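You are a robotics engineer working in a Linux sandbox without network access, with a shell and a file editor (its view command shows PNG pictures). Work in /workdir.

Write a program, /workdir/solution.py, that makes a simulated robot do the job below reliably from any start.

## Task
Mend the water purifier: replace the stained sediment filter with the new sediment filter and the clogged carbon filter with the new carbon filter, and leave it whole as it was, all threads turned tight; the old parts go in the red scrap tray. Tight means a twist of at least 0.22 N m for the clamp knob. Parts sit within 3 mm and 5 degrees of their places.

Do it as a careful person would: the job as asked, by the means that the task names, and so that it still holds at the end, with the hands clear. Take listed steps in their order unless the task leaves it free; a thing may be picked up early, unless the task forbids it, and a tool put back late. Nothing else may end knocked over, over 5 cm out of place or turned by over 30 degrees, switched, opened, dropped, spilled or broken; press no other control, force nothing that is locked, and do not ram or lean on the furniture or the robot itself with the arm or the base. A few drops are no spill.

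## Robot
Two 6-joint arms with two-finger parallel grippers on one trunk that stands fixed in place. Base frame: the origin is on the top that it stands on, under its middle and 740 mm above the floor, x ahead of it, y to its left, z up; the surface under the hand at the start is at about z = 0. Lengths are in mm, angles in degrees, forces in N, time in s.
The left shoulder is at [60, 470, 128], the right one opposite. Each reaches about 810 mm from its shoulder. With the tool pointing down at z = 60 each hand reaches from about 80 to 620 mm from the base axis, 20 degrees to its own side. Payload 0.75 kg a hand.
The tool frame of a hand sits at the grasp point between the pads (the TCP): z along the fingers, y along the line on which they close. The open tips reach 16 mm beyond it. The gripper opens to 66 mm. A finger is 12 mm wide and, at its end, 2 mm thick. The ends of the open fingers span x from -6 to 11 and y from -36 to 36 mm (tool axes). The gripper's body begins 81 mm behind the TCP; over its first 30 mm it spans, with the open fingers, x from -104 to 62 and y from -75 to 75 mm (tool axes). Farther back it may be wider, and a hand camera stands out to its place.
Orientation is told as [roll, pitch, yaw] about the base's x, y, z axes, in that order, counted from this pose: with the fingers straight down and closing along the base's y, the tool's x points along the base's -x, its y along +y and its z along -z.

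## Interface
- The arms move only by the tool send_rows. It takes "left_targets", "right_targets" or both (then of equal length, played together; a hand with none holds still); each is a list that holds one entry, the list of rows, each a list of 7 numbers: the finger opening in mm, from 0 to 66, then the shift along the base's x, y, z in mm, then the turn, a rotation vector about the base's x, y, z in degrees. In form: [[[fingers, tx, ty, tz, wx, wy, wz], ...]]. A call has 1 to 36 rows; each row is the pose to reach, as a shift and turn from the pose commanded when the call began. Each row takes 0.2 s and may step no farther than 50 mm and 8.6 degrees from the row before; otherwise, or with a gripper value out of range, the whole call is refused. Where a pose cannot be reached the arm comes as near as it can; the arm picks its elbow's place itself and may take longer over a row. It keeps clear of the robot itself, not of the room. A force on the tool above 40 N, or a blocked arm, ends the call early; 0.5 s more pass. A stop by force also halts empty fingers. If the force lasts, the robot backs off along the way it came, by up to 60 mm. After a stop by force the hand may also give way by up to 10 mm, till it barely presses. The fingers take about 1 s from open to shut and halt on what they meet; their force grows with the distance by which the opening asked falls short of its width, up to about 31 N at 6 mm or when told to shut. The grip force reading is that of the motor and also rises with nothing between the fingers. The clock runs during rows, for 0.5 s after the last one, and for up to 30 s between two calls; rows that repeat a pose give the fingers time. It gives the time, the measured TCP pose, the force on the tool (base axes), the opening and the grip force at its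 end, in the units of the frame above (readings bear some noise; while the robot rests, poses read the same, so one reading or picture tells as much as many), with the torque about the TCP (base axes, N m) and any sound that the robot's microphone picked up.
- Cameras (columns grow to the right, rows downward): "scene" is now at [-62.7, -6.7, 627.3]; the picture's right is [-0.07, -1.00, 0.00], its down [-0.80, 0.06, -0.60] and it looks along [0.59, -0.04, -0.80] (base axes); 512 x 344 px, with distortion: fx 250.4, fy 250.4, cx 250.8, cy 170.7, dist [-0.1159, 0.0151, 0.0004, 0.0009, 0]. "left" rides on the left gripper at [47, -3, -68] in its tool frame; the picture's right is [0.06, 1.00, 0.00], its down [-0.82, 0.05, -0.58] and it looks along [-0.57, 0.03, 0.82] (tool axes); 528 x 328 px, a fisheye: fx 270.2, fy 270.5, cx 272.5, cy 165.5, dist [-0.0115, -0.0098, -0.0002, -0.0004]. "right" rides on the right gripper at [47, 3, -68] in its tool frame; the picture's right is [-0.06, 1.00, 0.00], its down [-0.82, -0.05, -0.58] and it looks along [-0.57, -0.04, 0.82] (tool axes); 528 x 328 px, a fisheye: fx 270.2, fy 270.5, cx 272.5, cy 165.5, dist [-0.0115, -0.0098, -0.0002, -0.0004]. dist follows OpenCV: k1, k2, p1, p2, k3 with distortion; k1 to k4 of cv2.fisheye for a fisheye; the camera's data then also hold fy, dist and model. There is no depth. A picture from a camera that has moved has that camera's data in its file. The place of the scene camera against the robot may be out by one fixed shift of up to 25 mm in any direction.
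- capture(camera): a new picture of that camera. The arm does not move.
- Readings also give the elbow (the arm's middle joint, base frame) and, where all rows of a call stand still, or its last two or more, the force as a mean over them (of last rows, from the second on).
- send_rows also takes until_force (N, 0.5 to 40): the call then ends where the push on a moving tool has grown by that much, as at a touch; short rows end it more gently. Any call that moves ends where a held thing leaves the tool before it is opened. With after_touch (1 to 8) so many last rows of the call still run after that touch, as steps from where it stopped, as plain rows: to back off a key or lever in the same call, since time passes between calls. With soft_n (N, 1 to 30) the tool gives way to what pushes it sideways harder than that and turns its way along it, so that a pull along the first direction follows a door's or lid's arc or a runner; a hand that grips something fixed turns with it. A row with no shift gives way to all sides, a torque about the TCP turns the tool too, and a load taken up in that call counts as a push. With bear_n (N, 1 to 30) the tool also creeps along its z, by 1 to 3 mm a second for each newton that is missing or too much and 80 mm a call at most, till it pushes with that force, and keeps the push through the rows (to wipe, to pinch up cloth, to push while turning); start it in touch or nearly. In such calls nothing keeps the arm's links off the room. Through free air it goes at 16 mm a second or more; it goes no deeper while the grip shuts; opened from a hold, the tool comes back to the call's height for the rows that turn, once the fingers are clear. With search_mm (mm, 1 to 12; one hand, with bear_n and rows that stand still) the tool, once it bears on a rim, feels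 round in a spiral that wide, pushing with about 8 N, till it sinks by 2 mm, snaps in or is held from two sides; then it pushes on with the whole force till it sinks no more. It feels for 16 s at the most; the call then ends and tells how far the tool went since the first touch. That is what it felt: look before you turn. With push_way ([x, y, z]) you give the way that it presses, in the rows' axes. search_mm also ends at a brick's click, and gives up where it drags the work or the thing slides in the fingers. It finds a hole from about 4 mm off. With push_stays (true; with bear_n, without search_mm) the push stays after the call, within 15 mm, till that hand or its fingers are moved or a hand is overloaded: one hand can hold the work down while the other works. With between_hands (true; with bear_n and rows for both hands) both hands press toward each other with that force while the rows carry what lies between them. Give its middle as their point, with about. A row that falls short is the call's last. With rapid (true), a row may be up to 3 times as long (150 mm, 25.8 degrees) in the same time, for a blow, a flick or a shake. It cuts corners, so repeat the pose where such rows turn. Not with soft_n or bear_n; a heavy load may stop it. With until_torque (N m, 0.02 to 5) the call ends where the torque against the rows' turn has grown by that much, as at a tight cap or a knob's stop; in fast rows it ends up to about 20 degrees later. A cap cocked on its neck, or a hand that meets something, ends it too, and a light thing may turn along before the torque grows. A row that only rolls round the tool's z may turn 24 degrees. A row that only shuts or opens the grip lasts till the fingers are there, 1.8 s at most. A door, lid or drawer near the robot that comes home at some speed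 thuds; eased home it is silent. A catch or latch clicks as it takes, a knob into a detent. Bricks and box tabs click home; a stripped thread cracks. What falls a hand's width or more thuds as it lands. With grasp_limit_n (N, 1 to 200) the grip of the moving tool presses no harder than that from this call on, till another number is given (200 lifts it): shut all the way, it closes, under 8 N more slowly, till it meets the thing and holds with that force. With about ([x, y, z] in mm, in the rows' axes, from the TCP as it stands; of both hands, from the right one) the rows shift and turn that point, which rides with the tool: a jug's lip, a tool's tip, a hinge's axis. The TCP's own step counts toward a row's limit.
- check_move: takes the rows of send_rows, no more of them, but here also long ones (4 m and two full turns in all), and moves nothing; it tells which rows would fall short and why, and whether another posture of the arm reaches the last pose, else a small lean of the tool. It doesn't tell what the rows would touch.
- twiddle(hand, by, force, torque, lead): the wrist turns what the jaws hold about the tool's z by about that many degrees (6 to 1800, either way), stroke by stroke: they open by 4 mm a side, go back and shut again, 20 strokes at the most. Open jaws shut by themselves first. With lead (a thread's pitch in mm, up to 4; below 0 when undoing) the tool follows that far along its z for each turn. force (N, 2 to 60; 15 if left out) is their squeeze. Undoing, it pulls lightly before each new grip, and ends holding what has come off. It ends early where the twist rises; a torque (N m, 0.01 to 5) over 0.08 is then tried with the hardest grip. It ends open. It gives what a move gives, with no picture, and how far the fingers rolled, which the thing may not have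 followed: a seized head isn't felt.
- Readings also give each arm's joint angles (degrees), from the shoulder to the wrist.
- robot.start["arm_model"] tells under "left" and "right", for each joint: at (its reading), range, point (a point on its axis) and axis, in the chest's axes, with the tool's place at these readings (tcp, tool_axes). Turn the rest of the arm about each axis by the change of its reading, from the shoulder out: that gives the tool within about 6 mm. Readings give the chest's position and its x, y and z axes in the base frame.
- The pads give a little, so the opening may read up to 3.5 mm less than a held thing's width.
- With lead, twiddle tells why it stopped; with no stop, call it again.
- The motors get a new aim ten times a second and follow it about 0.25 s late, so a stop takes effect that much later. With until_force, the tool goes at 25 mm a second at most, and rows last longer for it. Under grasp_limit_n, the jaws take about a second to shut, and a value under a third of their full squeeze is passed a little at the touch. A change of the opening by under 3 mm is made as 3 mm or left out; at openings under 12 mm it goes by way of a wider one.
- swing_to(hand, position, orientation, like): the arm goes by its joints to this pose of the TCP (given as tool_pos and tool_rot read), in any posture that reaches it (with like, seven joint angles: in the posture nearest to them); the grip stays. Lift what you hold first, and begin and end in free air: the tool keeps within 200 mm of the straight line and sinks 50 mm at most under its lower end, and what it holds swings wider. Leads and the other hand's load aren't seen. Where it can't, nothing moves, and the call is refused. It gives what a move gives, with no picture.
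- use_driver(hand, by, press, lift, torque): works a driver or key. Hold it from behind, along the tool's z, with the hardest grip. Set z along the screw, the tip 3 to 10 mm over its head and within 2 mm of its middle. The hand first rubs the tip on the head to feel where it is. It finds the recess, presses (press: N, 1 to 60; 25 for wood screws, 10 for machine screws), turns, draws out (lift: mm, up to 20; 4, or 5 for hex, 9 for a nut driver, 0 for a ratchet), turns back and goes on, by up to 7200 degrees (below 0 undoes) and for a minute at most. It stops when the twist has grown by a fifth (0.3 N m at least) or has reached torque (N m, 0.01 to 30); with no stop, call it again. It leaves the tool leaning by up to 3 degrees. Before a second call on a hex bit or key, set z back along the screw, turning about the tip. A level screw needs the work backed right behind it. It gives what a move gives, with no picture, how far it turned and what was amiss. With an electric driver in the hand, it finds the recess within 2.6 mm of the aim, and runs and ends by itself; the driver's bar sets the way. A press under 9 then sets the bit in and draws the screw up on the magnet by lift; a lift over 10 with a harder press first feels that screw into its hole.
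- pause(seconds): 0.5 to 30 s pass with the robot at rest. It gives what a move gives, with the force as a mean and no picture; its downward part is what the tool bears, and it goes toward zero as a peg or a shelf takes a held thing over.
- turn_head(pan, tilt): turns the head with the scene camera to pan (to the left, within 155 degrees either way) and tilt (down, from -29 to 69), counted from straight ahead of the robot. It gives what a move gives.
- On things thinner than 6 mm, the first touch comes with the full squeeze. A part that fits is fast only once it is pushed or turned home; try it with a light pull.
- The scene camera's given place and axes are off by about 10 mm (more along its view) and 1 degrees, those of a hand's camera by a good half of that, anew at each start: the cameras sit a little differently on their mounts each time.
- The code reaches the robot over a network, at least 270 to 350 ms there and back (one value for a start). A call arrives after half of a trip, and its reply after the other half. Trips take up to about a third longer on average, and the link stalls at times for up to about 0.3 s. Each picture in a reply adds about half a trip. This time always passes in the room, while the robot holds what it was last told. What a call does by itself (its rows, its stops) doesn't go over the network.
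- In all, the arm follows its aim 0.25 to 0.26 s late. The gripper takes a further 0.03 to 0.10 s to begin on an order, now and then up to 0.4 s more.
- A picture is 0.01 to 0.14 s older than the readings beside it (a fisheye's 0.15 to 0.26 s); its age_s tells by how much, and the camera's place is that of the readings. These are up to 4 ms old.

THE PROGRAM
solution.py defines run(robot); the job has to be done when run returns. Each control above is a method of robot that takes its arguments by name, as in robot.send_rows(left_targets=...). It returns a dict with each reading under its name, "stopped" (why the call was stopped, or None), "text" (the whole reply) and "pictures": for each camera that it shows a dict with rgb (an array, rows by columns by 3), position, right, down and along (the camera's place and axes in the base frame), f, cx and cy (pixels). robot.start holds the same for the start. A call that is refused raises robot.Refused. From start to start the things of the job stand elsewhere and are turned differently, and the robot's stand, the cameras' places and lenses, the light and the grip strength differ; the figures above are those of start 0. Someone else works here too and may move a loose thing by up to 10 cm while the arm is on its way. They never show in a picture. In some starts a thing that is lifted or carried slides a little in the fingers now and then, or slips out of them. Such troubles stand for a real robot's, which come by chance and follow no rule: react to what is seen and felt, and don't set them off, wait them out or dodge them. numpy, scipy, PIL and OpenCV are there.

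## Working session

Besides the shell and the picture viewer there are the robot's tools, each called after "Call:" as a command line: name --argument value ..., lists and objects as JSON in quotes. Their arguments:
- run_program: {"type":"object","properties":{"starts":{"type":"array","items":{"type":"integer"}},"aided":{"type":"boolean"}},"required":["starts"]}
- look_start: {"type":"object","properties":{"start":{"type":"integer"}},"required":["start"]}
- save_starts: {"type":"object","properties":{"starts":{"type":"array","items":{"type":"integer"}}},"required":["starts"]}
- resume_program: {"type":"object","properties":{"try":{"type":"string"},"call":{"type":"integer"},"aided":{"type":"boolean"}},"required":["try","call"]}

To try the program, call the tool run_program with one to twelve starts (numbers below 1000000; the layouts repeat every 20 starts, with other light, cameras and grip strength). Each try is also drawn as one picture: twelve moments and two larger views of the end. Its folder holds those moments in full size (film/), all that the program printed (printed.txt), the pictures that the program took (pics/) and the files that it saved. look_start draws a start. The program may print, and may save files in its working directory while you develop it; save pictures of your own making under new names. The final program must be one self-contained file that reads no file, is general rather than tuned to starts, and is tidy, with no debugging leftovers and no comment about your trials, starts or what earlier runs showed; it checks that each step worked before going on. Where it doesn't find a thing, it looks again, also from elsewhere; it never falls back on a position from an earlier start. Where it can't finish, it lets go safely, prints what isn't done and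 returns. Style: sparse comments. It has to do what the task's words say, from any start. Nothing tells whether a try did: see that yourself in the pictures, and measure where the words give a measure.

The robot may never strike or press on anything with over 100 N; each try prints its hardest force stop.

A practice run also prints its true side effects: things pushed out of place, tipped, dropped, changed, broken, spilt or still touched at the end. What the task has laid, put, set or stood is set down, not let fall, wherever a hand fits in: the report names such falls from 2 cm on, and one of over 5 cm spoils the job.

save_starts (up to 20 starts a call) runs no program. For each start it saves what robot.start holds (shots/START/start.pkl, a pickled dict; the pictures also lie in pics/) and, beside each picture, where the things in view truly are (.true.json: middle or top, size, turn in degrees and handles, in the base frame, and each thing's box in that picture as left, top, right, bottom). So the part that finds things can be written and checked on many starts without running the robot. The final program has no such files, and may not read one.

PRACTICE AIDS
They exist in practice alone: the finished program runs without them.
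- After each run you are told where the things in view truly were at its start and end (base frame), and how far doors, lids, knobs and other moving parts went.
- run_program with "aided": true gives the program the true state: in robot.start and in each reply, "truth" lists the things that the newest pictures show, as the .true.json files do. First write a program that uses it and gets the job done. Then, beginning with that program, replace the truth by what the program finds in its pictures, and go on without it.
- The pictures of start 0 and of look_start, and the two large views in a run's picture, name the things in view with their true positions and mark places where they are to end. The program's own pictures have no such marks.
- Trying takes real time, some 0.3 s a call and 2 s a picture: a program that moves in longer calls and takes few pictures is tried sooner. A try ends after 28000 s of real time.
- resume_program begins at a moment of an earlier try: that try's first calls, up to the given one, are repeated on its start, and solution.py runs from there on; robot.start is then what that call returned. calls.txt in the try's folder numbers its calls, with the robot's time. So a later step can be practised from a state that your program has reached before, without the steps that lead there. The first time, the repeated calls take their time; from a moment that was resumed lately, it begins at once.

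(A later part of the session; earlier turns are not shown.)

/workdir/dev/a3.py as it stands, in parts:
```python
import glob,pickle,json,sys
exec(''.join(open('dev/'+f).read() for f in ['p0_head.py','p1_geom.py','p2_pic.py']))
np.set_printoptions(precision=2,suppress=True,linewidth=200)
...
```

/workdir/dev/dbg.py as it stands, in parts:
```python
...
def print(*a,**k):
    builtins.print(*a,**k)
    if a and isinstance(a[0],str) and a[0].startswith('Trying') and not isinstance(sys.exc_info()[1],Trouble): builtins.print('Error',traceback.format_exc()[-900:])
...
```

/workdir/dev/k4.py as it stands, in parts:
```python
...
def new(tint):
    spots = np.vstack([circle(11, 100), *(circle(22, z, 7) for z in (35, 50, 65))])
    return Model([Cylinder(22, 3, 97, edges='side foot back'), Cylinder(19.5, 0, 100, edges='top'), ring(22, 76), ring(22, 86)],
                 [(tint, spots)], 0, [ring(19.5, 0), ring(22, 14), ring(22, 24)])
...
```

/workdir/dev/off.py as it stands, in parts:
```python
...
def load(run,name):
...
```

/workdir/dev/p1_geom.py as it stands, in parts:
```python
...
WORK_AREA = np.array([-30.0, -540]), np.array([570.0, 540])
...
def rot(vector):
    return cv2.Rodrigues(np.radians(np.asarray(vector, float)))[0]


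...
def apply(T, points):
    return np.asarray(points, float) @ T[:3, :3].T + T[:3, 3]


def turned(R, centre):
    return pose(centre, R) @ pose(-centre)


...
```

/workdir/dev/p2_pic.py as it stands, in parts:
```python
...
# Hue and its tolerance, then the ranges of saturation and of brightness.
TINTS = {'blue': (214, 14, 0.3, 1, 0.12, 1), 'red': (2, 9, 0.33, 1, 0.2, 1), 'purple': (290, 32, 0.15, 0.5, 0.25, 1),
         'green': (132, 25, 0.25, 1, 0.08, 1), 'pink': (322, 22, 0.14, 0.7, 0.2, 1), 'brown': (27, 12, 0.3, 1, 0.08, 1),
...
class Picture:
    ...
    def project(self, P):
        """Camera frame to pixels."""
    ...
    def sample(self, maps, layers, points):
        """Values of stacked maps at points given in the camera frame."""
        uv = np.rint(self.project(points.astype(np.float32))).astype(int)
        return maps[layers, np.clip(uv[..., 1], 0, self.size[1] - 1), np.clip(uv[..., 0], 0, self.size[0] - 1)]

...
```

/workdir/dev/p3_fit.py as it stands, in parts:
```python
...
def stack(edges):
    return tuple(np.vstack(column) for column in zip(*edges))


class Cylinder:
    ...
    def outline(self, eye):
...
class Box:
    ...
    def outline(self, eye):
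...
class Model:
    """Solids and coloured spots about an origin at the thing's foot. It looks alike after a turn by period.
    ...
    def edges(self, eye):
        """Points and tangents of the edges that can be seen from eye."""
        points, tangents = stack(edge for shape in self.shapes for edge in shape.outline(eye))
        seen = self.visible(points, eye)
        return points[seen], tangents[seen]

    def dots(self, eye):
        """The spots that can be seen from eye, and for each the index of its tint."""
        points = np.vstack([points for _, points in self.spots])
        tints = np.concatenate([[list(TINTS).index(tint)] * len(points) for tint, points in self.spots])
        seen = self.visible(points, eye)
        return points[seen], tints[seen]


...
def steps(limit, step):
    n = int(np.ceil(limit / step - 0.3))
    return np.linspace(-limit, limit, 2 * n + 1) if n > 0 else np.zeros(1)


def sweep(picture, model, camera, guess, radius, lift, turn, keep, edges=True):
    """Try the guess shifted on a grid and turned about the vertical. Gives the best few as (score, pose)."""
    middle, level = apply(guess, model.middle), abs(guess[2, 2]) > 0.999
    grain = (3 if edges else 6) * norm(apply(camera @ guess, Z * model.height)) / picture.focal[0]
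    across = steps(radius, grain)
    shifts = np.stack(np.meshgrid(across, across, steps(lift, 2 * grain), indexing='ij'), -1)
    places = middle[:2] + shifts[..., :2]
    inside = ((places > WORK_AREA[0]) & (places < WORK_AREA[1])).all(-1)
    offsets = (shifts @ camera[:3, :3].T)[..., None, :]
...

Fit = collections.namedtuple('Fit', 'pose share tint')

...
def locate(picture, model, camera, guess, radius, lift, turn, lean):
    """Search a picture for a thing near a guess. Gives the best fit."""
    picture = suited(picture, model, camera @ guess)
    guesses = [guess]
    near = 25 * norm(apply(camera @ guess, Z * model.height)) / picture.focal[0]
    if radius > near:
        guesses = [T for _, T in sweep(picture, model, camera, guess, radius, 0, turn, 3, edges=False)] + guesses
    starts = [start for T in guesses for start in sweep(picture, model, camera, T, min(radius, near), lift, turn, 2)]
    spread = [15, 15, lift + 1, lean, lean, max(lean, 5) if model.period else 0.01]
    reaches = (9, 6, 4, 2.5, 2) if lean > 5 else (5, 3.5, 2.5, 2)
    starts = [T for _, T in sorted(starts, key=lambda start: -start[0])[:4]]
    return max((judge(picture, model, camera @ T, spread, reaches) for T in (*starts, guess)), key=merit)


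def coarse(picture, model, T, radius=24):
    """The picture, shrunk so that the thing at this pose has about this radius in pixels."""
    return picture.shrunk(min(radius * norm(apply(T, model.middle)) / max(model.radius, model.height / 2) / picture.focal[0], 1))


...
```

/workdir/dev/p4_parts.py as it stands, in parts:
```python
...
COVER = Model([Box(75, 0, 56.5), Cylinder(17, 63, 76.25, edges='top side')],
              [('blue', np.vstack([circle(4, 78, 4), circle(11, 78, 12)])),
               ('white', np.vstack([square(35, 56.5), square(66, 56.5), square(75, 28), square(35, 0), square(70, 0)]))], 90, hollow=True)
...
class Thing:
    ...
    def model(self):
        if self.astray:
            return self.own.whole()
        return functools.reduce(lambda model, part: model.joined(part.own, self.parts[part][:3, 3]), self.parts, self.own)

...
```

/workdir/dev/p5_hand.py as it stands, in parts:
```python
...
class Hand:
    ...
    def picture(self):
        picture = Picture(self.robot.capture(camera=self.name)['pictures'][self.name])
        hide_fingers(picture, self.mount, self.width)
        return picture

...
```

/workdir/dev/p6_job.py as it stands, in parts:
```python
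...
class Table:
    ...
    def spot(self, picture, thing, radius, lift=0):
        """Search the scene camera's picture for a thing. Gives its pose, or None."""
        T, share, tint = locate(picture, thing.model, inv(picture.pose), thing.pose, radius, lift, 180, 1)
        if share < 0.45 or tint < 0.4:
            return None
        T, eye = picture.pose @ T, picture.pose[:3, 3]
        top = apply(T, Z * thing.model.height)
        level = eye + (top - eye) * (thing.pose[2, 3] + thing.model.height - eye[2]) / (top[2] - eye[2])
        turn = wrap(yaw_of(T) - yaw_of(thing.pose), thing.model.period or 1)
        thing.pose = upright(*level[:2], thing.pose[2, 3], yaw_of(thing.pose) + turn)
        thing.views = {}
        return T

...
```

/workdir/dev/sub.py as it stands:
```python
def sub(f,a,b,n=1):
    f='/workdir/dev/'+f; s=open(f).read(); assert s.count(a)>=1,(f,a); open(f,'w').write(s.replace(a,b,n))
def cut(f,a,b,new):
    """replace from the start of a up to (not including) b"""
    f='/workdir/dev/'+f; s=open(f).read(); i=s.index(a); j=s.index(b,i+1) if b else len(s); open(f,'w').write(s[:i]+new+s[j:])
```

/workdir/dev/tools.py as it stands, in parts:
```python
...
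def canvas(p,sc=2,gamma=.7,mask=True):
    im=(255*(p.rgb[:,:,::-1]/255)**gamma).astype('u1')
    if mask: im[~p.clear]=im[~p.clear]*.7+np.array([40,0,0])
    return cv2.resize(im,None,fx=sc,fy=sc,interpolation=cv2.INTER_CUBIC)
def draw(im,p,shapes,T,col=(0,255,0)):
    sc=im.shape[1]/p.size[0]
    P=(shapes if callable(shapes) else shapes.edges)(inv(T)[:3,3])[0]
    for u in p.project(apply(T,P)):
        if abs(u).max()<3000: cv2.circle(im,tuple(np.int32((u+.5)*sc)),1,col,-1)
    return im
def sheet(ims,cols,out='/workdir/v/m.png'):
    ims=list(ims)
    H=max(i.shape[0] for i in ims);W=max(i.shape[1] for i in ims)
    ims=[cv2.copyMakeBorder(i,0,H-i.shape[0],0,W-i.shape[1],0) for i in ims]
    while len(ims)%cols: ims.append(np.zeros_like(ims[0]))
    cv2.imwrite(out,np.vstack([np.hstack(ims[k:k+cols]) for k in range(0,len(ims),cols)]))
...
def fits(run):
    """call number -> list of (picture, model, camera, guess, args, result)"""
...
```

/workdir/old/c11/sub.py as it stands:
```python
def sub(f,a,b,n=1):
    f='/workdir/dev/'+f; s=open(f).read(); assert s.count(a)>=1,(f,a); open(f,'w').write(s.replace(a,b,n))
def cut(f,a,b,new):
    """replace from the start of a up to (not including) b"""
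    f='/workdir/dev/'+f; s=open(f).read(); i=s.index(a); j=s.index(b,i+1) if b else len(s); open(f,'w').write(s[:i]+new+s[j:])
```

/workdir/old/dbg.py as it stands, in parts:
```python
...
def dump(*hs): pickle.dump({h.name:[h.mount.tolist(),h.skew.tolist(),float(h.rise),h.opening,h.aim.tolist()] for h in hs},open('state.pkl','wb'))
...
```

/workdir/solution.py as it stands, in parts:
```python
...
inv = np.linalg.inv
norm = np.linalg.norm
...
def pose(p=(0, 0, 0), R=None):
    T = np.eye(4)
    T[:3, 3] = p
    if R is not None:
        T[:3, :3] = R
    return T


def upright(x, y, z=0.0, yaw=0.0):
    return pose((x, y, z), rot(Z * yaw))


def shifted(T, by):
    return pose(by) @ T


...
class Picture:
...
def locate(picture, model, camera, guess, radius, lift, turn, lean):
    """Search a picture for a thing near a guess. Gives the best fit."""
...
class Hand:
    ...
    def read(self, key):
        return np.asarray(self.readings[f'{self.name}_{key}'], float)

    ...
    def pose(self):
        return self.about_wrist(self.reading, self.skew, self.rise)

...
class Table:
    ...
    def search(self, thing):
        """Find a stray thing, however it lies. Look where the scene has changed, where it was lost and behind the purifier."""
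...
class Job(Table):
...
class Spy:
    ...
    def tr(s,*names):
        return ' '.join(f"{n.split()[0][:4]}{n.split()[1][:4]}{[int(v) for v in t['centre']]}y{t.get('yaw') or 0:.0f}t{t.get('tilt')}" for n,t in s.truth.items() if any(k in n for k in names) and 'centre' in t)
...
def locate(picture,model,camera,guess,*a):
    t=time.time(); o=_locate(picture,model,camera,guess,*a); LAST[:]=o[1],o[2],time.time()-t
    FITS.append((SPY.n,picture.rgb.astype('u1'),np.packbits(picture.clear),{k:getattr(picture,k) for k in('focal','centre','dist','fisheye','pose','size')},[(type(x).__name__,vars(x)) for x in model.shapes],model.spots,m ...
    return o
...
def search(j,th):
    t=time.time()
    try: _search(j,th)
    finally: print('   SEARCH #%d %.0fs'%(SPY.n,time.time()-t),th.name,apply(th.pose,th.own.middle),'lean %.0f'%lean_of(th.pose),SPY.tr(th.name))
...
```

View /workdir/v/m.png

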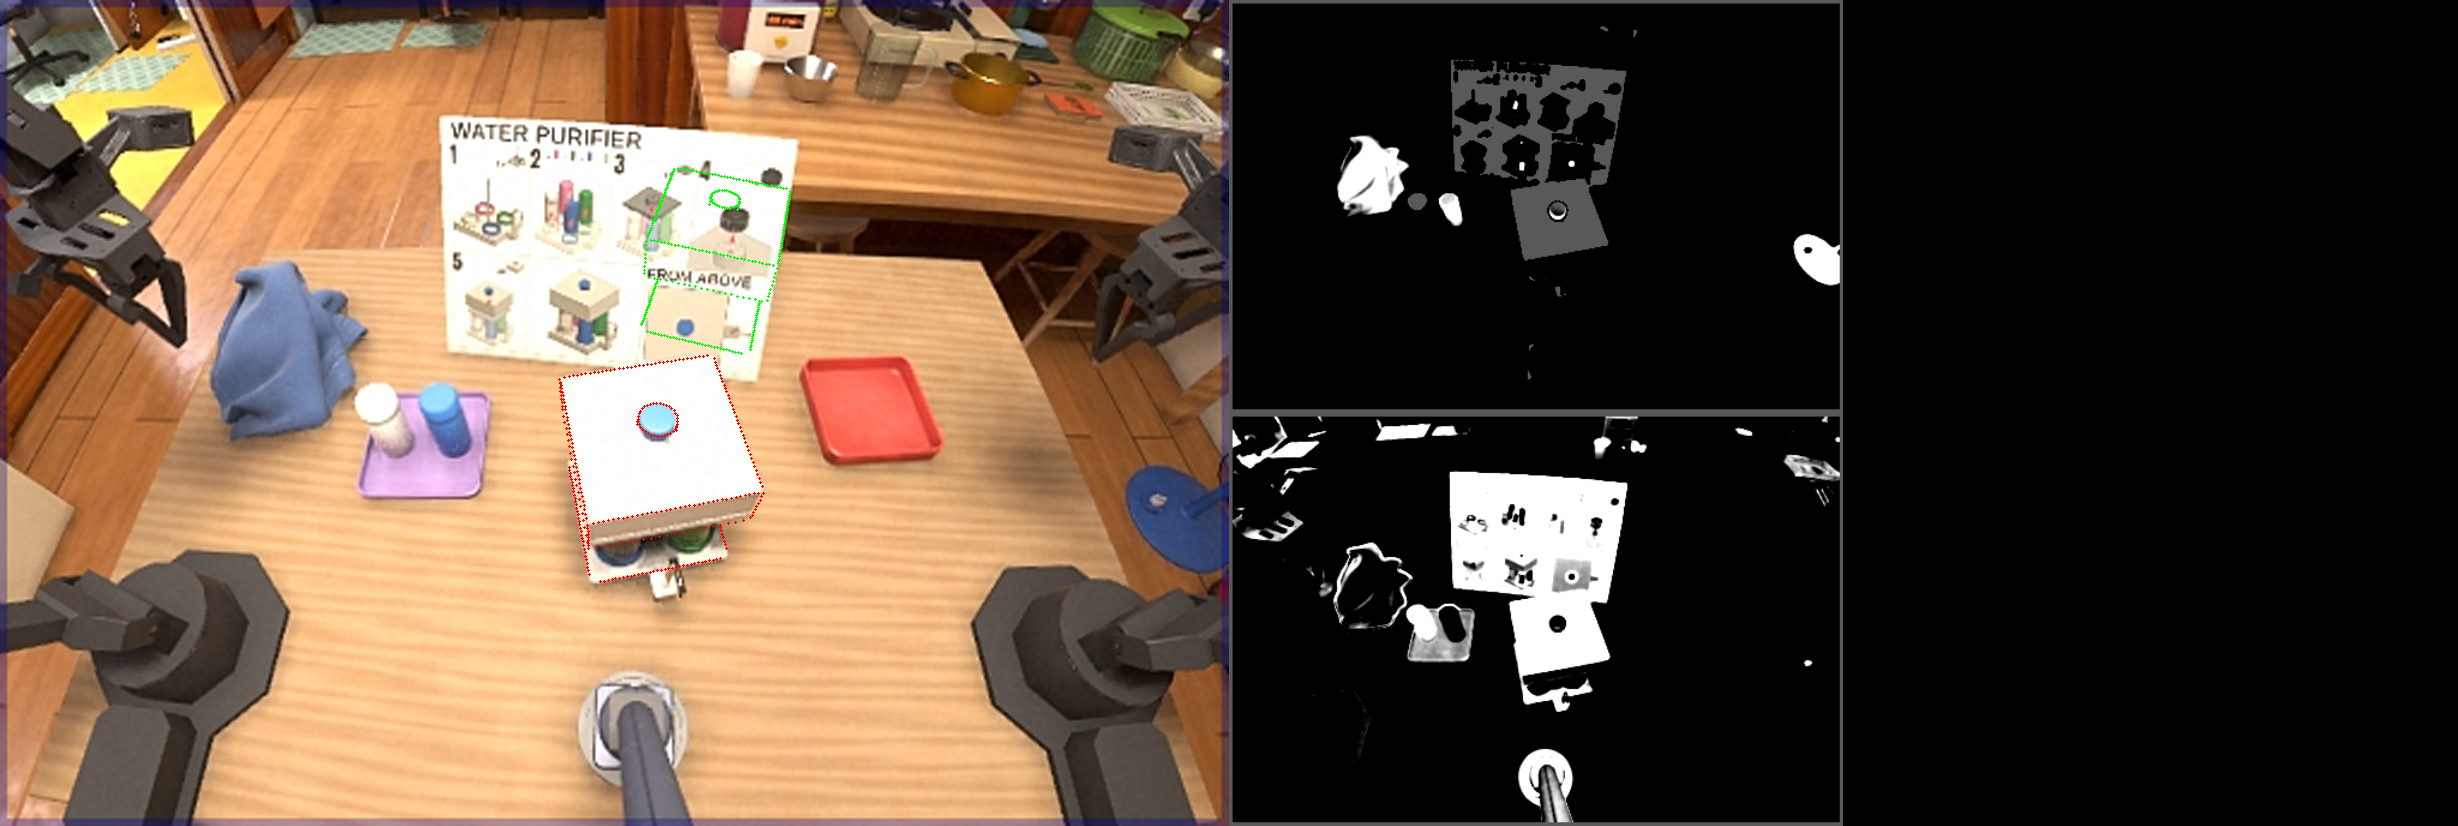

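Call:
save_starts --starts '[220,221,222,223,224,225,226,227,228,229,230,231,232,233,234,235,236,237,238,239]'

```text
shots/220: start.pkl, pics/000_scene.true.json, pics/000_right.true.json, pics/000_left.true.json
shots/221: start.pkl, pics/000_scene.true.json, pics/000_right.true.json, pics/000_left.true.json
shots/222: start.pkl, pics/000_scene.true.json, pics/000_right.true.json, pics/000_left.true.json
shots/223: start.pkl, pics/000_scene.true.json, pics/000_right.true.json, pics/000_left.true.json
shots/224: start.pkl, pics/000_scene.true.json, pics/000_right.true.json, pics/000_left.true.json
shots/225: start.pkl, pics/000_scene.true.json, pics/000_right.true.json, pics/000_left.true.json
shots/226: start.pkl, pics/000_scene.true.json, pics/000_right.true.json, pics/000_left.true.json
shots/227: start.pkl, pics/000_scene.true.json, pics/000_right.true.json, pics/000_left.true.json
shots/228: start.pkl, pics/000_scene.true.json, pics/000_right.true.json, pics/000_left.true.json
shots/229: start.pkl, pics/000_scene.true.json, pics/000_right.true.json, pics/000_left.true.json
shots/230: start.pkl, pics/000_scene.true.json, pics/000_right.true.json, pics/000_left.true.json
shots/231: start.pkl, pics/000_scene.true.json, pics/000_right.true.json, pics/000_left.true.json
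shots/232: start.pkl, pics/000_scene.true.json, pics/000_right.true.json, pics/000_left.true.json
shots/233: start.pkl, pics/000_scene.true.json, pics/000_right.true.json, pics/000_left.true.json
shots/234: start.pkl, pics/000_scene.true.json, pics/000_right.true.json, pics/000_left.true.json
shots/235: start.pkl, pics/000_scene.true.json, pics/000_right.true.json, pics/000_left.true.json
shots/236: start.pkl, pics/000_scene.true.json, pics/000_right.true.json, pics/000_left.true.json
shots/237: start.pkl, pics/000_scene.true.json, pics/000_right.true.json, pics/000_left.true.json
shots/238: start.pkl, pics/000_scene.true.json, pics/000_right.true.json, pics/000_left.true.json
shots/239: start.pkl, pics/000_scene.true.json, pics/000_right.true.json, pics/000_left.true.json
```

Call:
save_starts --starts '[240,241,242,243,244,245,246,247,248,249,250,251,252,253,254,255,256,257,258,259]'

```text
shots/240: start.pkl, pics/000_scene.true.json, pics/000_right.true.json, pics/000_left.true.json
shots/241: start.pkl, pics/000_scene.true.json, pics/000_right.true.json, pics/000_left.true.json
shots/242: start.pkl, pics/000_scene.true.json, pics/000_right.true.json, pics/000_left.true.json
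shots/243: start.pkl, pics/000_scene.true.json, pics/000_right.true.json, pics/000_left.true.json
shots/244: start.pkl, pics/000_scene.true.json, pics/000_right.true.json, pics/000_left.true.json
shots/245: start.pkl, pics/000_scene.true.json, pics/000_right.true.json, pics/000_left.true.json
shots/246: start.pkl, pics/000_scene.true.json, pics/000_right.true.json, pics/000_left.true.json
shots/247: start.pkl, pics/000_scene.true.json, pics/000_right.true.json, pics/000_left.true.json
shots/248: start.pkl, pics/000_scene.true.json, pics/000_right.true.json, pics/000_left.true.json
shots/249: start.pkl, pics/000_scene.true.json, pics/000_right.true.json, pics/000_left.true.json
shots/250: start.pkl, pics/000_scene.true.json, pics/000_right.true.json, pics/000_left.true.json
shots/251: start.pkl, pics/000_scene.true.json, pics/000_right.true.json, pics/000_left.true.json
shots/252: start.pkl, pics/000_scene.true.json, pics/000_right.true.json, pics/000_left.true.json
shots/253: start.pkl, pics/000_scene.true.json, pics/000_right.true.json, pics/000_left.true.json
shots/254: start.pkl, pics/000_scene.true.json, pics/000_right.true.json, pics/000_left.true.json
shots/255: start.pkl, pics/000_scene.true.json, pics/000_right.true.json, pics/000_left.true.json
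shots/256: start.pkl, pics/000_scene.true.json, pics/000_right.true.json, pics/000_left.true.json
shots/257: start.pkl, pics/000_scene.true.json, pics/000_right.true.json, pics/000_left.true.json
shots/258: start.pkl, pics/000_scene.true.json, pics/000_right.true.json, pics/000_left.true.json
shots/259: start.pkl, pics/000_scene.true.json, pics/000_right.true.json, pics/000_left.true.json
```

Call:
save_starts --starts '[260,261,262,263,264,265,266,267,268,269,270,271,272,273,274,275,276,277,278,279]'

```text
shots/260: start.pkl, pics/000_scene.true.json, pics/000_right.true.json, pics/000_left.true.json
shots/261: start.pkl, pics/000_scene.true.json, pics/000_right.true.json, pics/000_left.true.json
shots/262: start.pkl, pics/000_scene.true.json, pics/000_right.true.json, pics/000_left.true.json
shots/263: start.pkl, pics/000_scene.true.json, pics/000_right.true.json, pics/000_left.true.json
shots/264: start.pkl, pics/000_scene.true.json, pics/000_right.true.json, pics/000_left.true.json
shots/265: start.pkl, pics/000_scene.true.json, pics/000_right.true.json, pics/000_left.true.json
shots/266: start.pkl, pics/000_scene.true.json, pics/000_right.true.json, pics/000_left.true.json
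shots/267: start.pkl, pics/000_scene.true.json, pics/000_right.true.json, pics/000_left.true.json
shots/268: start.pkl, pics/000_scene.true.json, pics/000_right.true.json, pics/000_left.true.json
shots/269: start.pkl, pics/000_scene.true.json, pics/000_right.true.json, pics/000_left.true.json
shots/270: start.pkl, pics/000_scene.true.json, pics/000_right.true.json, pics/000_left.true.json
shots/271: start.pkl, pics/000_scene.true.json, pics/000_right.true.json, pics/000_left.true.json
shots/272: start.pkl, pics/000_scene.true.json, pics/000_right.true.json, pics/000_left.true.json
shots/273: start.pkl, pics/000_scene.true.json, pics/000_right.true.json, pics/000_left.true.json
shots/274: start.pkl, pics/000_scene.true.json, pics/000_right.true.json, pics/000_left.true.json
shots/275: start.pkl, pics/000_scene.true.json, pics/000_right.true.json, pics/000_left.true.json
shots/276: start.pkl, pics/000_scene.true.json, pics/000_right.true.json, pics/000_left.true.json
shots/277: start.pkl, pics/000_scene.true.json, pics/000_right.true.json, pics/000_left.true.json
shots/278: start.pkl, pics/000_scene.true.json, pics/000_right.true.json, pics/000_left.true.json
shots/279: start.pkl, pics/000_scene.true.json, pics/000_right.true.json, pics/000_left.true.json
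```

```bash
cd /workdir; python3 -c "
import json
for t in json.load(open('shots/200/pics/000_scene.true.json'))['things'] if isinstance(json.load(open('shots/200/pics/000_scene.true.json')),dict) else json.load(open('shots/200/pics/000_scene.true.json')): print(str(t)[:200])
" | head -5
```

```text
{'name': 'water purifier', 'centre': [245.0, -114.0, 83.0], 'size': [207.0, 152.0, 166.0], 'yaw': -132.0, 'tilt': 0, 'foot_top_z': [0.0, 166.0], 'box': [234, 194, 323, 241]}
{'name': 'new sediment filter', 'centre': [299.0, 289.0, 54.0], 'size': [44.0, 44.0, 100.0], 'yaw': -87.0, 'tilt': 0, 'foot_top_z': [4.0, 104.0], 'box': [112, 177, 142, 211]}
{'name': 'new carbon filter', 'centre': [302.0, 217.0, 54.0], 'size': [44.0, 44.0, 100.0], 'yaw': -87.0, 'tilt': 0, 'foot_top_z': [4.0, 104.0], 'box': [141, 175, 167, 208]}
{'name': 'mineral filter', 'centre': [318.0, -91.0, 76.0], 'size': [44.0, 44.0, 100.0], 'yaw': -132.0, 'tilt': 0, 'foot_top_z': [26.0, 126.0]}
{'name': 'purifier cover', 'centre': [264.0, -94.0, 164.0], 'size': [150.0, 150.0, 78.0], 'yaw': -132.0, 'tilt': 0, 'foot_top_z': [125.0, 203.0], 'box': [232, 132, 325, 220]}
```

```bash
cd /workdir; cat > dev/surv.py <<'E'
# surv.py part nparts : scene finder on saved pictures
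import glob,pickle,json,sys,time,os,re
for f in sorted(glob.glob('/workdir/dev/p[0-9]_*.py')): exec(open(f).read())
np.set_printoptions(precision=2,suppress=True,linewidth=200)
def loadpic(f):
    d=json.load(open(f+'.json')); d['rgb']=cv2.imread(f+'.png')[...,::-1]; return d
def truth(s):
    out={}
    for k in range(s%20,280,20):
        f=f'/workdir/shots/{k}/pics/000_scene.true.json'
        if os.path.exists(f):
            t=json.load(open(f)); t=t['things'] if isinstance(t,dict) else t
            out.update({x['name']:x for x in t if 'centre' in x})
    return out
cases={}
for f in sorted(glob.glob('/workdir/runs/*/pics/00[5-7]_scene.png')):
    run=f.split('/')[3]; src=open(f'/workdir/runs/{run}/solution.py').read()
    if int(run[:3])>=30 and 'CALL0=' not in src and 'STATES=' not in src: cases[int(re.search(r'(\d+)$',run)[1]),'run']=f[:-4]
for f in glob.glob('/workdir/shots/*/pics/000_scene.png'): cases[int(f.split('/')[3]),'shot']=f[:-4]
class R: start={}
Hand=lambda *a:None
def trial(k):
    job=Job(R); tr=truth(k[0]); p=Picture(loadpic(cases[k])); out=[]
    for th,name,r in ((job.purifier,'purifier cover',480),(job.scrap,'red scrap tray',480),(job.spares,'purple spares tray',480),*((t,t.name,130) for t in job.new.values())):
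        if r==130: th.pose=shifted(job.spares.pose,Z*4)
        T,share,tint=locate(p,th.model,inv(p.pose),th.pose,r,0,180,1); T=p.pose@T
        if th is job.purifier: shift=tr[name]['centre'][:2]-T[:2,3]; shift*=norm(shift)<60
        err=norm(T[:2,3]+shift*(th is not job.purifier)-tr[name]['centre'][:2])
        th.pose=upright(*T[:2,3],th.pose[2,3]) if err<50 else upright(*(tr[name]['centre'][:2]-shift))
        out.append((err,share,tint))
    return out
if __name__=='__main__':
    from multiprocessing import Pool
    t=time.time(); keys=sorted(cases); res=Pool(2).map(trial,keys,4); A=np.array(res); print(len(keys),'cases %.0fs'%(time.time()-t))
    pickle.dump(dict(zip(keys,res)),open('/tmp/surv.pkl','wb'))
    for i,n in enumerate('purifier scrap spares sediment carbon'.split()):
        for kind in ('run','shot'):
            m=np.array([k[1]==kind for k in keys]); good=A[:,i,0]<(60 if i==0 else 35)
            print(n,kind,m.sum(),'share',np.percentile(A[m&good,i,1],[0,2,10,50]),'tint',np.percentile(A[m&good,i,2],[0,2,10,50]),'wrong',[(k[0],*[round(float(x),2) for x in A[j,i]]) for j,k in enumerate(keys) if m[j] and not good[j]][:9])
E
OMP_NUM_THREADS=1 timeout 570 python3 dev/surv.py
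```

```text
202 cases 332s
purifier run 102 share [0.52 0.54 0.62 0.79] tint [0.57 0.67 0.79 0.88] wrong [(110, 316.31, 0.46, 0.72)]
purifier shot 100 share [0.53 0.57 0.61 0.79] tint [0.69 0.7  0.76 0.87] wrong [(250, 299.29, 0.44, 0.73)]
scrap run 102 share [0.66 0.72 0.75 0.93] tint [0.7  0.77 0.87 0.97] wrong []
scrap shot 100 share [0.65 0.71 0.76 0.92] tint [0.74 0.81 0.88 0.97] wrong [(15, 36.71, 0.97, 0.89), (209, 45.36, 0.79, 0.82)]
spares run 102 share [0.47 0.54 0.61 0.7 ] tint [0.32 0.39 0.45 0.62] wrong []
spares shot 100 share [0.5  0.53 0.6  0.71] tint [0.28 0.36 0.45 0.6 ] wrong []
sediment run 102 share [0.68 0.71 0.76 0.84] tint [0.76 0.81 0.87 0.94] wrong []
sediment shot 100 share [0.67 0.71 0.77 0.83] tint [0.74 0.78 0.84 0.93] wrong []
carbon run 102 share [0.72 0.74 0.78 0.9 ] tint [0.68 0.77 0.78 0.78] wrong [(76, 202.21, 0.36, 0.97)]
carbon shot 100 share [0.72 0.74 0.78 0.88] tint [0.75 0.78 0.78 0.78] wrong []
```

```bash
cd /workdir; cat > /tmp/e.py <<'E'
exec(open('/workdir/dev/sub.py').read())
sub('p3_fit.py',"guesses = [T for _, T in sweep(picture, model, camera, guess, radius, 0, turn, 3, edges=False)] + guesses",
"""rough = sweep(picture, model, camera, guess, radius, 0, turn, 3, edges=False)
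        rough += sweep(coarse(picture, model, camera @ guess), model, camera, guess, radius, 0, turn, 3)
        guesses = [T for _, T in rough] + guesses""")
sub('p2_pic.py',"'blue': (214, 14,","'blue': (208, 20,")
sub('p6_job.py',"if share < 0.45 or tint < 0.4:","if share < 0.45 or tint < 0.22:")
E
python3 /tmp/e.py; cat > /tmp/a8.py <<'E'
__name__='x'
exec(open('/workdir/dev/surv.py').read())
def rank(k):
    job=Job(R); tr=truth(k[0]); p=Picture(loadpic(cases[k])); out=[]; cam=inv(p.pose)
    for th,name,r in ((job.purifier,'purifier cover',480),(job.scrap,'red scrap tray',480),(job.spares,'purple spares tray',480),*((t,t.name,130) for t in job.new.values())):
        if r==130: th.pose=upright(*tr['purple spares tray']['centre'][:2],4)
        for S in (sweep(p,th.model,cam,th.pose,r,0,180,12,edges=False),sweep(coarse(p,th.model,cam@th.pose),th.model,cam,th.pose,r,0,180,12)):
            ok=[norm(T[:2,3]-tr[name]['centre'][:2])<62 for s,T in S]
            i=ok.index(True) if any(ok) else 99
            out.append((i,(S[i][0] if i<99 else 0)-max([s for (s,T),o in zip(S,ok) if not o],default=0)))
    return out
from multiprocessing import Pool
keys=sorted(cases); A=np.array(Pool(2).map(rank,keys,4))
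for i in range(10): print(i//2,'tint edge'.split()[i%2],'ranks>0:',[(keys[j][0],int(A[j,i,0])) for j in np.flatnonzero(A[:,i,0]>0)][:14],np.percentile(A[:,i,1],[0,2,10,50]))
E
OMP_NUM_THREADS=1 timeout 570 python3 /tmp/a8.py
```

```text
Traceback (most recent call last):
  File "/tmp/a8.py", line 13, in <module>
    keys=sorted(cases); A=np.array(Pool(2).map(rank,keys,4))
                                   ~~~~~~~~~~~^^^^^^^^^^^^^
_pickle.PicklingError: Can't pickle <function rank at 0x7f0f61c93740>: attribute lookup rank on x failed
```

```bash
cd /workdir; sed -i "s/^__name__='x'$//; s#exec(open('/workdir/dev/surv.py').read())#exec(open('/workdir/dev/surv.py').read().split('if __name__')[0])#" /tmp/a8.py; OMP_NUM_THREADS=1 timeout 570 python3 /tmp/a8.py
```

```text
0 tint ranks>0: [(2, 2), (2, 2), (7, 1), (8, 2), (63, 4), (67, 1), (76, 9), (87, 2), (94, 1), (97, 1), (110, 7), (227, 7), (237, 2), (242, 2)] [-0.04 -0.02  0.    0.04]
0 edge ranks>0: [] [0.03 0.16 0.21 0.27]
1 tint ranks>0: [] [0.15 0.16 0.18 0.21]
1 edge ranks>0: [(209, 10)] [-0.5   0.31  0.41  0.51]
2 tint ranks>0: [(13, 1), (93, 99)] [-0.23  0.01  0.04  0.07]
2 edge ranks>0: [(213, 1), (225, 1), (253, 1)] [-0.03  0.01  0.03  0.1 ]
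3 tint ranks>0: [(2, 1), (2, 1), (3, 1), (3, 1), (8, 2), (8, 2), (9, 2), (9, 1), (10, 1), (10, 1), (15, 1), (15, 1), (16, 1), (18, 1)] [-0.41 -0.27 -0.14 -0.04]
3 edge ranks>0: [] [0.01 0.11 0.19 0.31]
4 tint ranks>0: [(0, 1), (0, 1), (1, 1), (1, 1), (2, 1), (2, 1), (3, 1), (4, 1), (4, 1), (5, 1), (5, 1), (6, 1), (6, 1), (7, 1)] [-0.24 -0.23 -0.21 -0.15]
4 edge ranks>0: [] [0.13 0.16 0.19 0.23]
```

```bash
cd /workdir; cat > /tmp/e.py <<'E'
exec(open('/workdir/dev/sub.py').read())
cut('p3_fit.py',"def sweep(","Fit = collections",'''def sweep(picture, model, camera, guess, radius, lift, turn, keep):
    """Try the guess shifted on a grid and turned about the vertical. Gives the best few as (score, pose)."""
    middle, level = apply(guess, model.middle), abs(guess[2, 2]) > 0.999
    grain = 3 * norm(apply(camera @ guess, Z * model.height)) / picture.focal[0]
    across = steps(radius, grain)
    shifts = np.stack(np.meshgrid(across, across, steps(lift, 2 * grain), indexing='ij'), -1)
    places = middle[:2] + shifts[..., :2]
    inside = ((places > WORK_AREA[0]) & (places < WORK_AREA[1])).all(-1)
    offsets = (shifts @ camera[:3, :3].T)[..., None, :]
    period, lever = (model.period, model.radius) if level else (360, max(model.radius, model.height / 2))
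    poses = [turned(rot(Z * yaw), middle) @ guess for yaw in steps(min(turn, period / 2), 1.5 * np.degrees(grain / lever))]
    scores = []
    for T in camera @ poses:
        points, tints = model.dots(inv(T)[:3, 3])
        thin = slice(None, None, len(points) // 50 + 1)
        score = 0.5 * picture.sample(picture.tints, tints[thin], apply(T, points[thin]) + offsets).mean(-1)
        points, tangents = model.edges(inv(T)[:3, 3])
        uv, normals = picture.outline(apply(T, points), tangents @ T[:3, :3].T)
        near = np.flatnonzero((np.abs(uv - picture.centre) < picture.centre + 40).all(1))
        near = near[::len(near) // 130 + 1]
        ways = np.rint(np.arctan2(normals[near, 1], normals[near, 0]) / np.pi * 8).astype(int) % 8
        score += picture.sample(picture.edge_maps, ways, apply(T, points[near]) + offsets).sum(-1) / max(len(near), 30)
        scores.append(score * inside)
    scores = np.array(scores)
    peaks = np.argwhere(scores == ndimage.maximum_filter(scores, 5))
    return [(scores[tuple(i)], shifted(poses[i[0]], shifts[tuple(i[1:])]))
            for i in peaks[np.argsort(-scores[tuple(peaks.T)])[:keep]]]


''')
cut('p3_fit.py',"        rough = sweep(picture","    starts = [start for T in guesses","""        guesses += [T for _, T in sweep(coarse(picture, model, camera @ guess), model, camera, guess, radius, 0, turn, 4)]
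""")
E
python3 /tmp/e.py; cat > dev/refit.py <<'E'
# refit.py run-prefix... : replay logged wide searches with the present code
exec(open('/workdir/dev/tools.py').read())
def one(run):
    out=[]
    for n,rgb,clear,at,shapes,spots,period,camera,guess,a,o in pickle.load(open(f'/workdir/runs/{run}/fits.pkl','rb')):
        if a[0]<20: continue
        p=Picture.__new__(Picture); p.__dict__.update(at); p.rgb=rgb.astype('f4'); p.smooth=cv2.GaussianBlur(p.rgb,(0,0),.8)
        p.clear=np.unpackbits(clear)[:rgb.shape[0]*rgb.shape[1]].reshape(rgb.shape[:2])>0
        S=[]
        for c,v in shapes:
            s=globals()[c].__new__(globals()[c]); s.__dict__.update(v); S.append(s)
        m=Model(S,spots,period); m.hollow=len(S)==2 and spots[0][0]=='blue' and period==90
        f=locate(p,m,camera,guess,*a); d=norm(apply(f.pose,m.middle)-apply(o[0],m.middle))
        out.append((run,n,p.fisheye,spots[0][0],a,round(d,1),round(o[1],2),round(o[2],2),round(f[1],2),round(f[2],2)))
    return out
from multiprocessing import Pool
runs=[r.split('/')[-2] for a in sys.argv[1:] for r in sorted(glob.glob(f'/workdir/runs/{a}*/fits.pkl'))]
t=time.time(); O=sum(Pool(2).map(one,runs,1),[]); print(len(O),'%.0fs'%(time.time()-t))
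for o in O:
    if o[5]>4 and max(o[6],o[8])>.45 and not (o[0]=='081_start110' and o[1]>6): print(*o)
E
OMP_NUM_THREADS=1 timeout 575 python3 dev/refit.py 081 078
```

```text
(no output)
```

```bash
cd /workdir; (OMP_NUM_THREADS=1 nohup python3 dev/refit.py 081 078 > /tmp/refit.txt 2>&1 &) ; cat > /tmp/a9.py <<'E'
exec(open('/workdir/dev/tools.py').read())
ims=[]
for r,n in (('081_start113',485),('081_start115',625),('081_start107',619)):
    a,ap,b,bp,head,T=pickle.load(open(f'/workdir/runs/{r}/check_{n}.pkl','rb'))
    for d,P in ((a,ap),(b,bp)):
        p=Picture(d); p.pose=P; S=inv(P)@T; c=p.project(apply(S,COVER.middle)).astype(int)
        im=draw(canvas(p,5,1,False),p,COVER,S); ims.append(im[max(c[1]-58,0)*5:(c[1]+58)*5,(c[0]-60)*5:(c[0]+60)*5])
sheet(ims[::2]+ims[1::2],3)
E
python3 /tmp/a9.py
```

```text
(no output)
```

View /workdir/v/m.png

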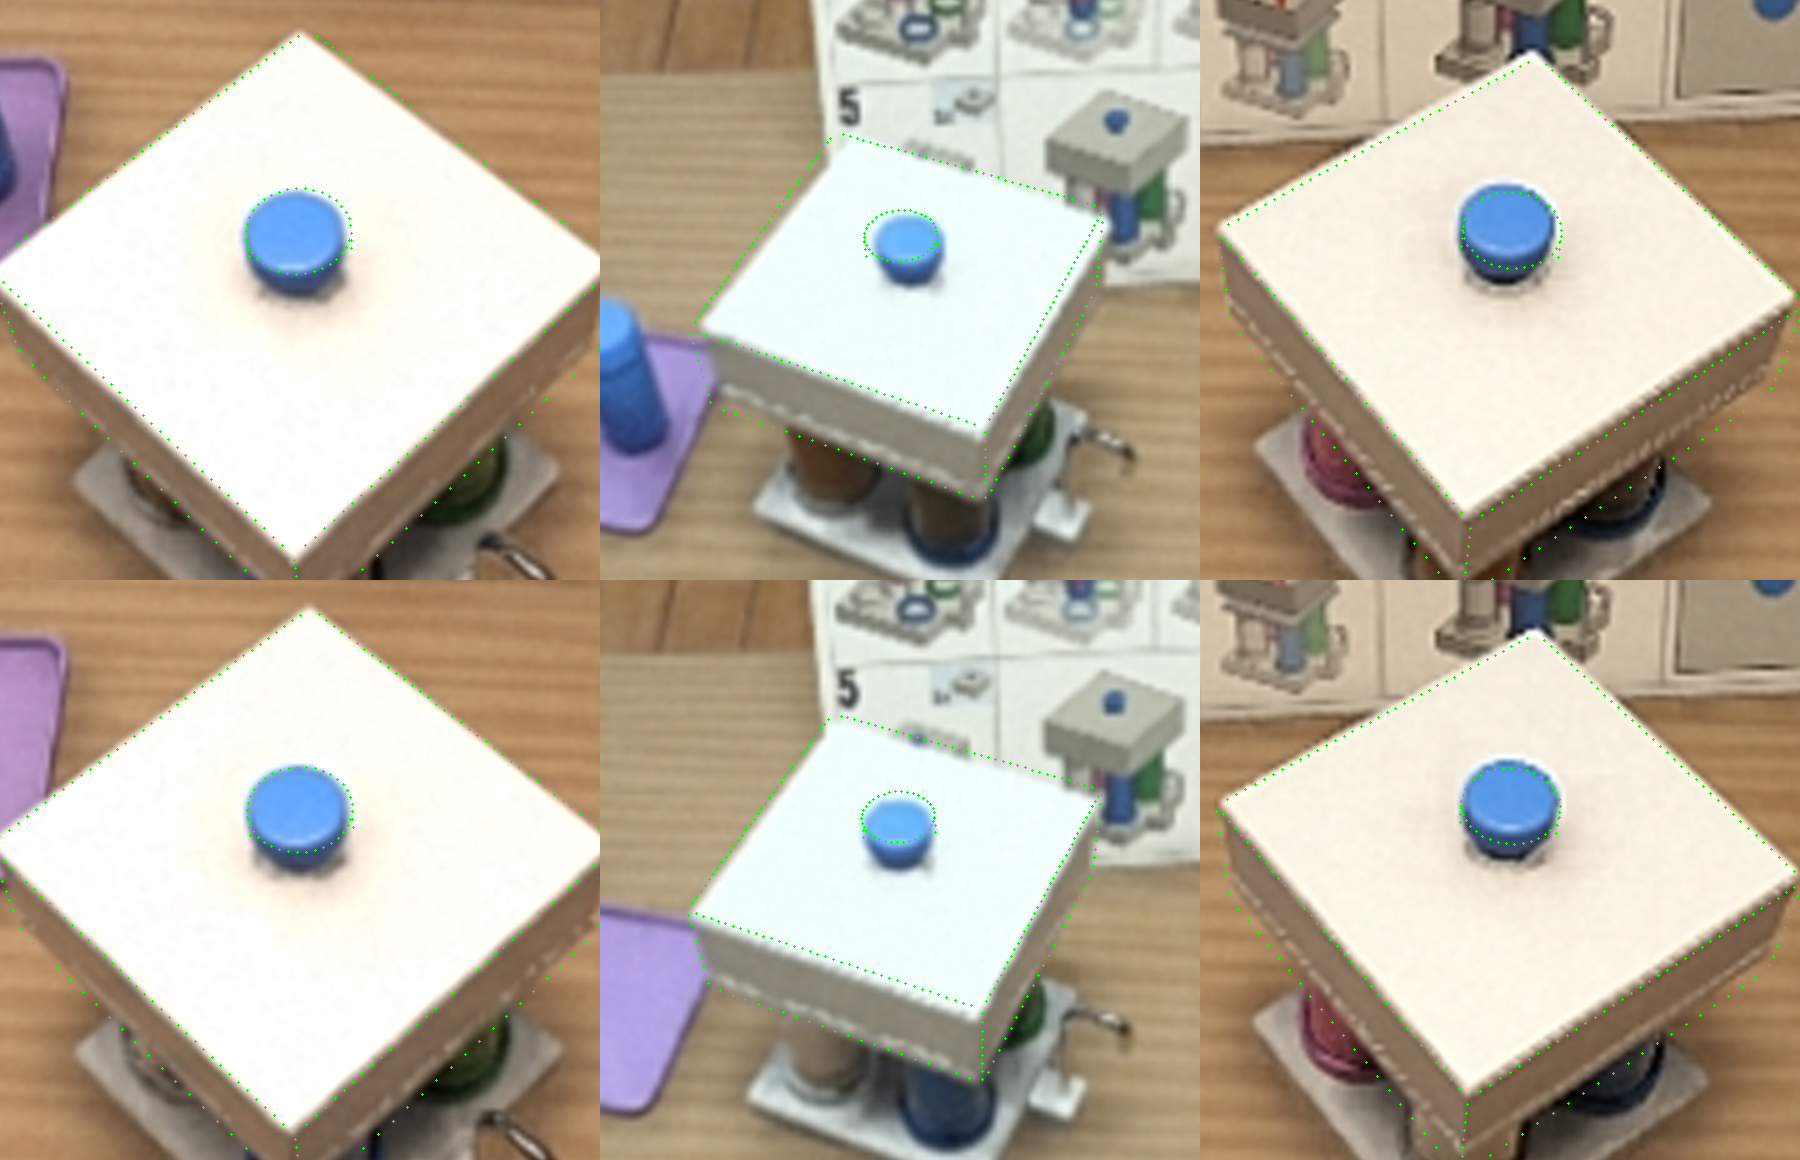

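```bash
cd /workdir; grep -a CHECK runs/*/printed.txt | sed 's/runs.//; s/.printed.txt: *CHECK//; s/_start/:/; s/filthead//; s/puricove//' | awk '{printf "%s | ", $0} NR%3==0 {print ""}' | tail -n 40 | cut -c1-200; echo; ls -t /tmp/*.py dev/*.py | head -30 | tr '\n' ' '; grep -l likeness /tmp/*.py dev/*.py; cat /tmp/refit.txt
```

```text
074:76 #315 filter head [ 0.4  0.5  1.5 -1.1 -0.4 -1.4] [349, 77, 136]y-101t0 | 074:76 #463 cover [ 1.4  3.7  0.3  3.  -0.9  0.7] [349, 77, 164]y-101t0 | 074:76 #530 cover [ 2.1  4.6 -0.6  2.6 -1.4  0
074:76 #590 cover [ 3.7  2.7 -1.7  2.2 -1.6 -0.6] [348, 77, 164]y-101t0 | 074:76 #652 cover [ 2.1  1.2  0.4  1.6 -1.4 -1. ] [349, 77, 164]y-11t0 | 074:79 #281 filter head [ 0.  -0.8  1.7 -0.1 -0.5  1.
074:79 #394 cover [ 2.4 -1.6 -2.1 -1.1 -1.6  0.5] [331, -52, 164]y-84t0 | 074:80 #278 filter head [ 0.4  0.4  0.8 -0.1 -0.4  0.9] [264, -93, 136]y-131t0 | 074:80 #404 cover [ 0.8  0.2 -0.8  0.5 -0.8  
074:81 #261 filter head [ 0.3 -0.6  1.   0.  -0.4  1.6] [242, -6, 136]y-47t0 | 074:81 #365 cover [ 0.4 -0.6 -1.  -0.7 -0.6  0.4] [242, -6, 164]y-48t0 | 074:82 #320 filter head [ 0.6  0.3  1.7  0.7 -0.
074:82 #479 cover [-0.7 -0.3  0.7  0.6 -0.8  0.1] [228, -72, 164]y-39t0 | 074:83 #316 filter head [-0.1 -0.6  1.1  0.1 -0.2  0.2] [356, 22, 136]y-137t0 | 074:83 #429 cover [ 1.6 -0.9 -0.6 -1.1 -1.6 -0
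074:84 #300 filter head [ 0.4  0.3  0.1 -0.1 -0.8 -0.1] [285, 84, 136]y-82t0 | 074:84 #491 cover [ 0.2  0.5  1.5  0.5 -1.2 -0.3] [285, 84, 164]y-82t0 | 075:76 #292 head 0.958 [349, 77, 136]y-101t0 | 
075:76 #441 cover 0.955 [349, 78, 164]y-102t0 | 075:85 #310 head 0.952 [383, 22, 136]y-130t0 | 075:85 #478 cover 0.941 [384, 23, 164]y-130t0 | 
075:86 #320 head 0.976 [267, 0, 136]y-125t0 | 075:86 #430 cover 0.904 [268, -1, 164]y-125t0 | 075:87 #416 head 0.953 [267, -41, 136]y-54t0 | 
075:87 #544 cover 0.956 [267, -42, 164]y-54t0 | 075:88 #291 head 0.974 [211, 16, 136]y-43t0 | 075:88 #443 cover 0.976 [211, 16, 164]y-43t0 | 
075:89 #299 head 0.954 [302, -11, 136]y-121t0 | 075:89 #423 cover 0.955 [303, -11, 164]y-121t0 | 075:90 #275 head 0.970 [229, -17, 136]y-168t0 | 
075:90 #388 cover 0.955 [228, -16, 164]y-169t0 | 079:103 #314 head 0.953 [356, 22, 136]y-137t0 | 079:103 #431 cover 0.981 [356, 23, 164]y-137t0 | 
079:104 #310 head 0.946 [285, 84, 136]y-83t0 | 079:104 #449 cover 0.959 [286, 83, 164]y-83t0 | 079:105 #309 head 0.938 [383, 21, 136]y-130t0 | 
079:105 #447 cover 0.978 [383, 22, 164]y-130t0 | 079:106 #304 head 0.953 [268, 0, 136]y-126t0 | 079:106 #450 cover 0.946 [268, 2, 164]y-125t0 | 
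079:95 #306 head 0.962 [342, 25, 136]y-117t0 | 079:95 #461 cover 0.958 [341, 26, 164]y-117t0 | 079:96 #269 head 0.981 [349, 77, 136]y-100t0 | 
079:96 #393 cover 0.970 [348, 78, 164]y-101t0 | 079:97 #281 head 0.975 [301, -67, 136]y-90t0 | 079:97 #410 cover 0.951 [300, -67, 164]y-91t0 | 
079:98 #271 head 0.946 [333, 17, 136]y-79t0 | 079:98 #391 cover 0.962 [332, 18, 164]y-78t0 | 079:99 #285 head 0.945 [331, -51, 136]y-87t0 | 
079:99 #395 cover 0.962 [331, -52, 164]y-87t0 | 081:107 #484 head 0.938 [266, -42, 136]y-55t0 | 081:107 #619 cover 0.864 [267, -43, 164]y-55t0 | 
081:108 #302 head 0.968 [211, 17, 136]y-44t0 | 081:108 #407 cover 0.931 [211, 17, 164]y-44t0 | 081:109 #282 head 0.943 [303, -11, 136]y-121t0 | 
081:109 #387 cover 0.942 [303, -11, 164]y-122t0 | 081:111 #302 head 0.956 [281, -51, 136]y-84t0 | 081:111 #419 cover 0.952 [281, -52, 164]y-84t0 | 
081:112 #274 head 0.964 [215, -26, 136]y-76t0 | 081:112 #382 cover 0.951 [214, -26, 164]y-76t0 | 081:113 #344 head 0.957 [216, 29, 136]y-134t0 | 
081:113 #485 cover 0.843 [218, 29, 164]y-135t0 | 081:113 #549 cover 0.832 [218, 29, 164]y-135t0 | 081:113 #613 cover 0.876 [218, 29, 164]y-135t0 | 
081:114 #265 head 0.969 [295, 17, 136]y-70t0 | 081:114 #374 cover 0.928 [295, 18, 164]y-70t0 | 081:115 #361 head 0.947 [340, 28, 136]y-114t0 | 
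081:115 #496 cover 0.807 [341, 29, 164]y-114t0 | 081:115 #563 cover 0.781 [340, 29, 164]y-114t0 | 081:115 #625 cover 0.742 [340, 29, 164]y-114t0 | 
081:115 #694 cover 0.775 [339, 29, 164]y-114t0 | 081:115 #759 cover 0.848 [340, 28, 164]y-114t0 | 081:115 #827 cover 0.754 [340, 29, 164]y-114t0 | 
081:116 #280 head 0.938 [349, 77, 136]y-101t0 | 081:116 #425 cover 0.939 [348, 78, 164]y-102t0 | 081:117 #289 head 0.962 [301, -66, 136]y-91t0 | 
081:117 #429 cover 0.948 [301, -67, 164]y-91t0 | 081:118 #275 head 0.945 [333, 17, 136]y-79t0 | 081:118 #390 cover 0.898 [334, 18, 164]y-79t0 | 

/tmp/a9.py dev/refit.py dev/p3_fit.py /tmp/e.py /tmp/a8.py dev/p6_job.py dev/p2_pic.py dev/surv.py /tmp/a1.py /tmp/a7.py dev/p5_hand.py /tmp/a6.py /tmp/a5.py dev/cal.py /tmp/a4.py /tmp/a3.py /tmp/a2.py dev/g6.py /tmp/t7.py dev/p4_parts.py dev/g12.py /tmp/t6.py dev/p6_a_search.py dev/g11.py dev/p7_steps.py /tmp/t5.py dev/dbg.py /tmp/t4.py /tmp/t3.py /tmp/t2.py /tmp/t4.py
dev/dbg.py
dev/g11.py
dev/p3_fit.py
dev/p7_steps.py
```

```bash
cd /workdir; cat /tmp/t4.py; grep -aE "askew|does not go on" runs/0[4-8]*/printed.txt | cut -d/ -f2 | uniq -c | tr '\n' ' '
```

```text
exec(open('/workdir/dev/tools.py').read())
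S=pickle.load(open('/workdir/dev/seat_set.pkl','rb'))
def slopes(picture,model,T):
    T=inv(picture.pose)@T
    points,tangents=model.edges(EYE)
    uv,normals=picture.outline(apply(T,points),tangents@T[:3,:3].T)
    return np.diff(np.log(picture.colours(uv[:,None]+np.arange(-3,3.1)[:,None]*normals[:,None])+15),axis=1)
def likeness(a,b,T):
    global EYE
    EYE=(inv(T)@a.pose)[:3,3]
    A,B=(slopes(p,COVER,T) for p in (a,b))
    c=(A*B).sum()/norm(A)/norm(B)
    w=lambda M: M/(norm(M,axis=(1,2),keepdims=True)+0.25)
    A,B=w(A),w(B)
    return c,(A*B).sum()/norm(A)/norm(B)
from collections import defaultdict
G=defaultdict(list)
for s in S: G[s['run'].split('start')[1]].append(s)
good=[]
for st,v in G.items():
    done=set()
    for s in v:
        if s['i']<20 and s['c']['centre'][2]<164.5: continue
        refs=[r for r in v if r is not s and r['c']['centre'][2]<164.5 and r['c']['tilt']<1 and norm(np.subtract(r['data']['along'],s['data']['along']))<0.02 and (r['run']!=s['run'] or abs(r['i']-s['i'])>15)]
        if not refs: continue
        r=refs[0]; a,b=Picture(r['data']),Picture(s['data'])
        G0=upright(*r['c']['centre'][:2],125,r['c']['yaw'])
        T=a.pose@locate(a,COVER,inv(a.pose),G0,30,10,5,1).pose
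        print(s['run'],s['i'],r['run'],r['i'],np.subtract(s['c']['centre'],r['c']['centre']),s['c']['tilt'],np.round(likeness(a,b,T),2),'%.4f'%norm(np.subtract(r['data']['along'],s['data']['along'])))
      1 045_start100       3 074_start76       2 081_start113       6 081_start115 
```

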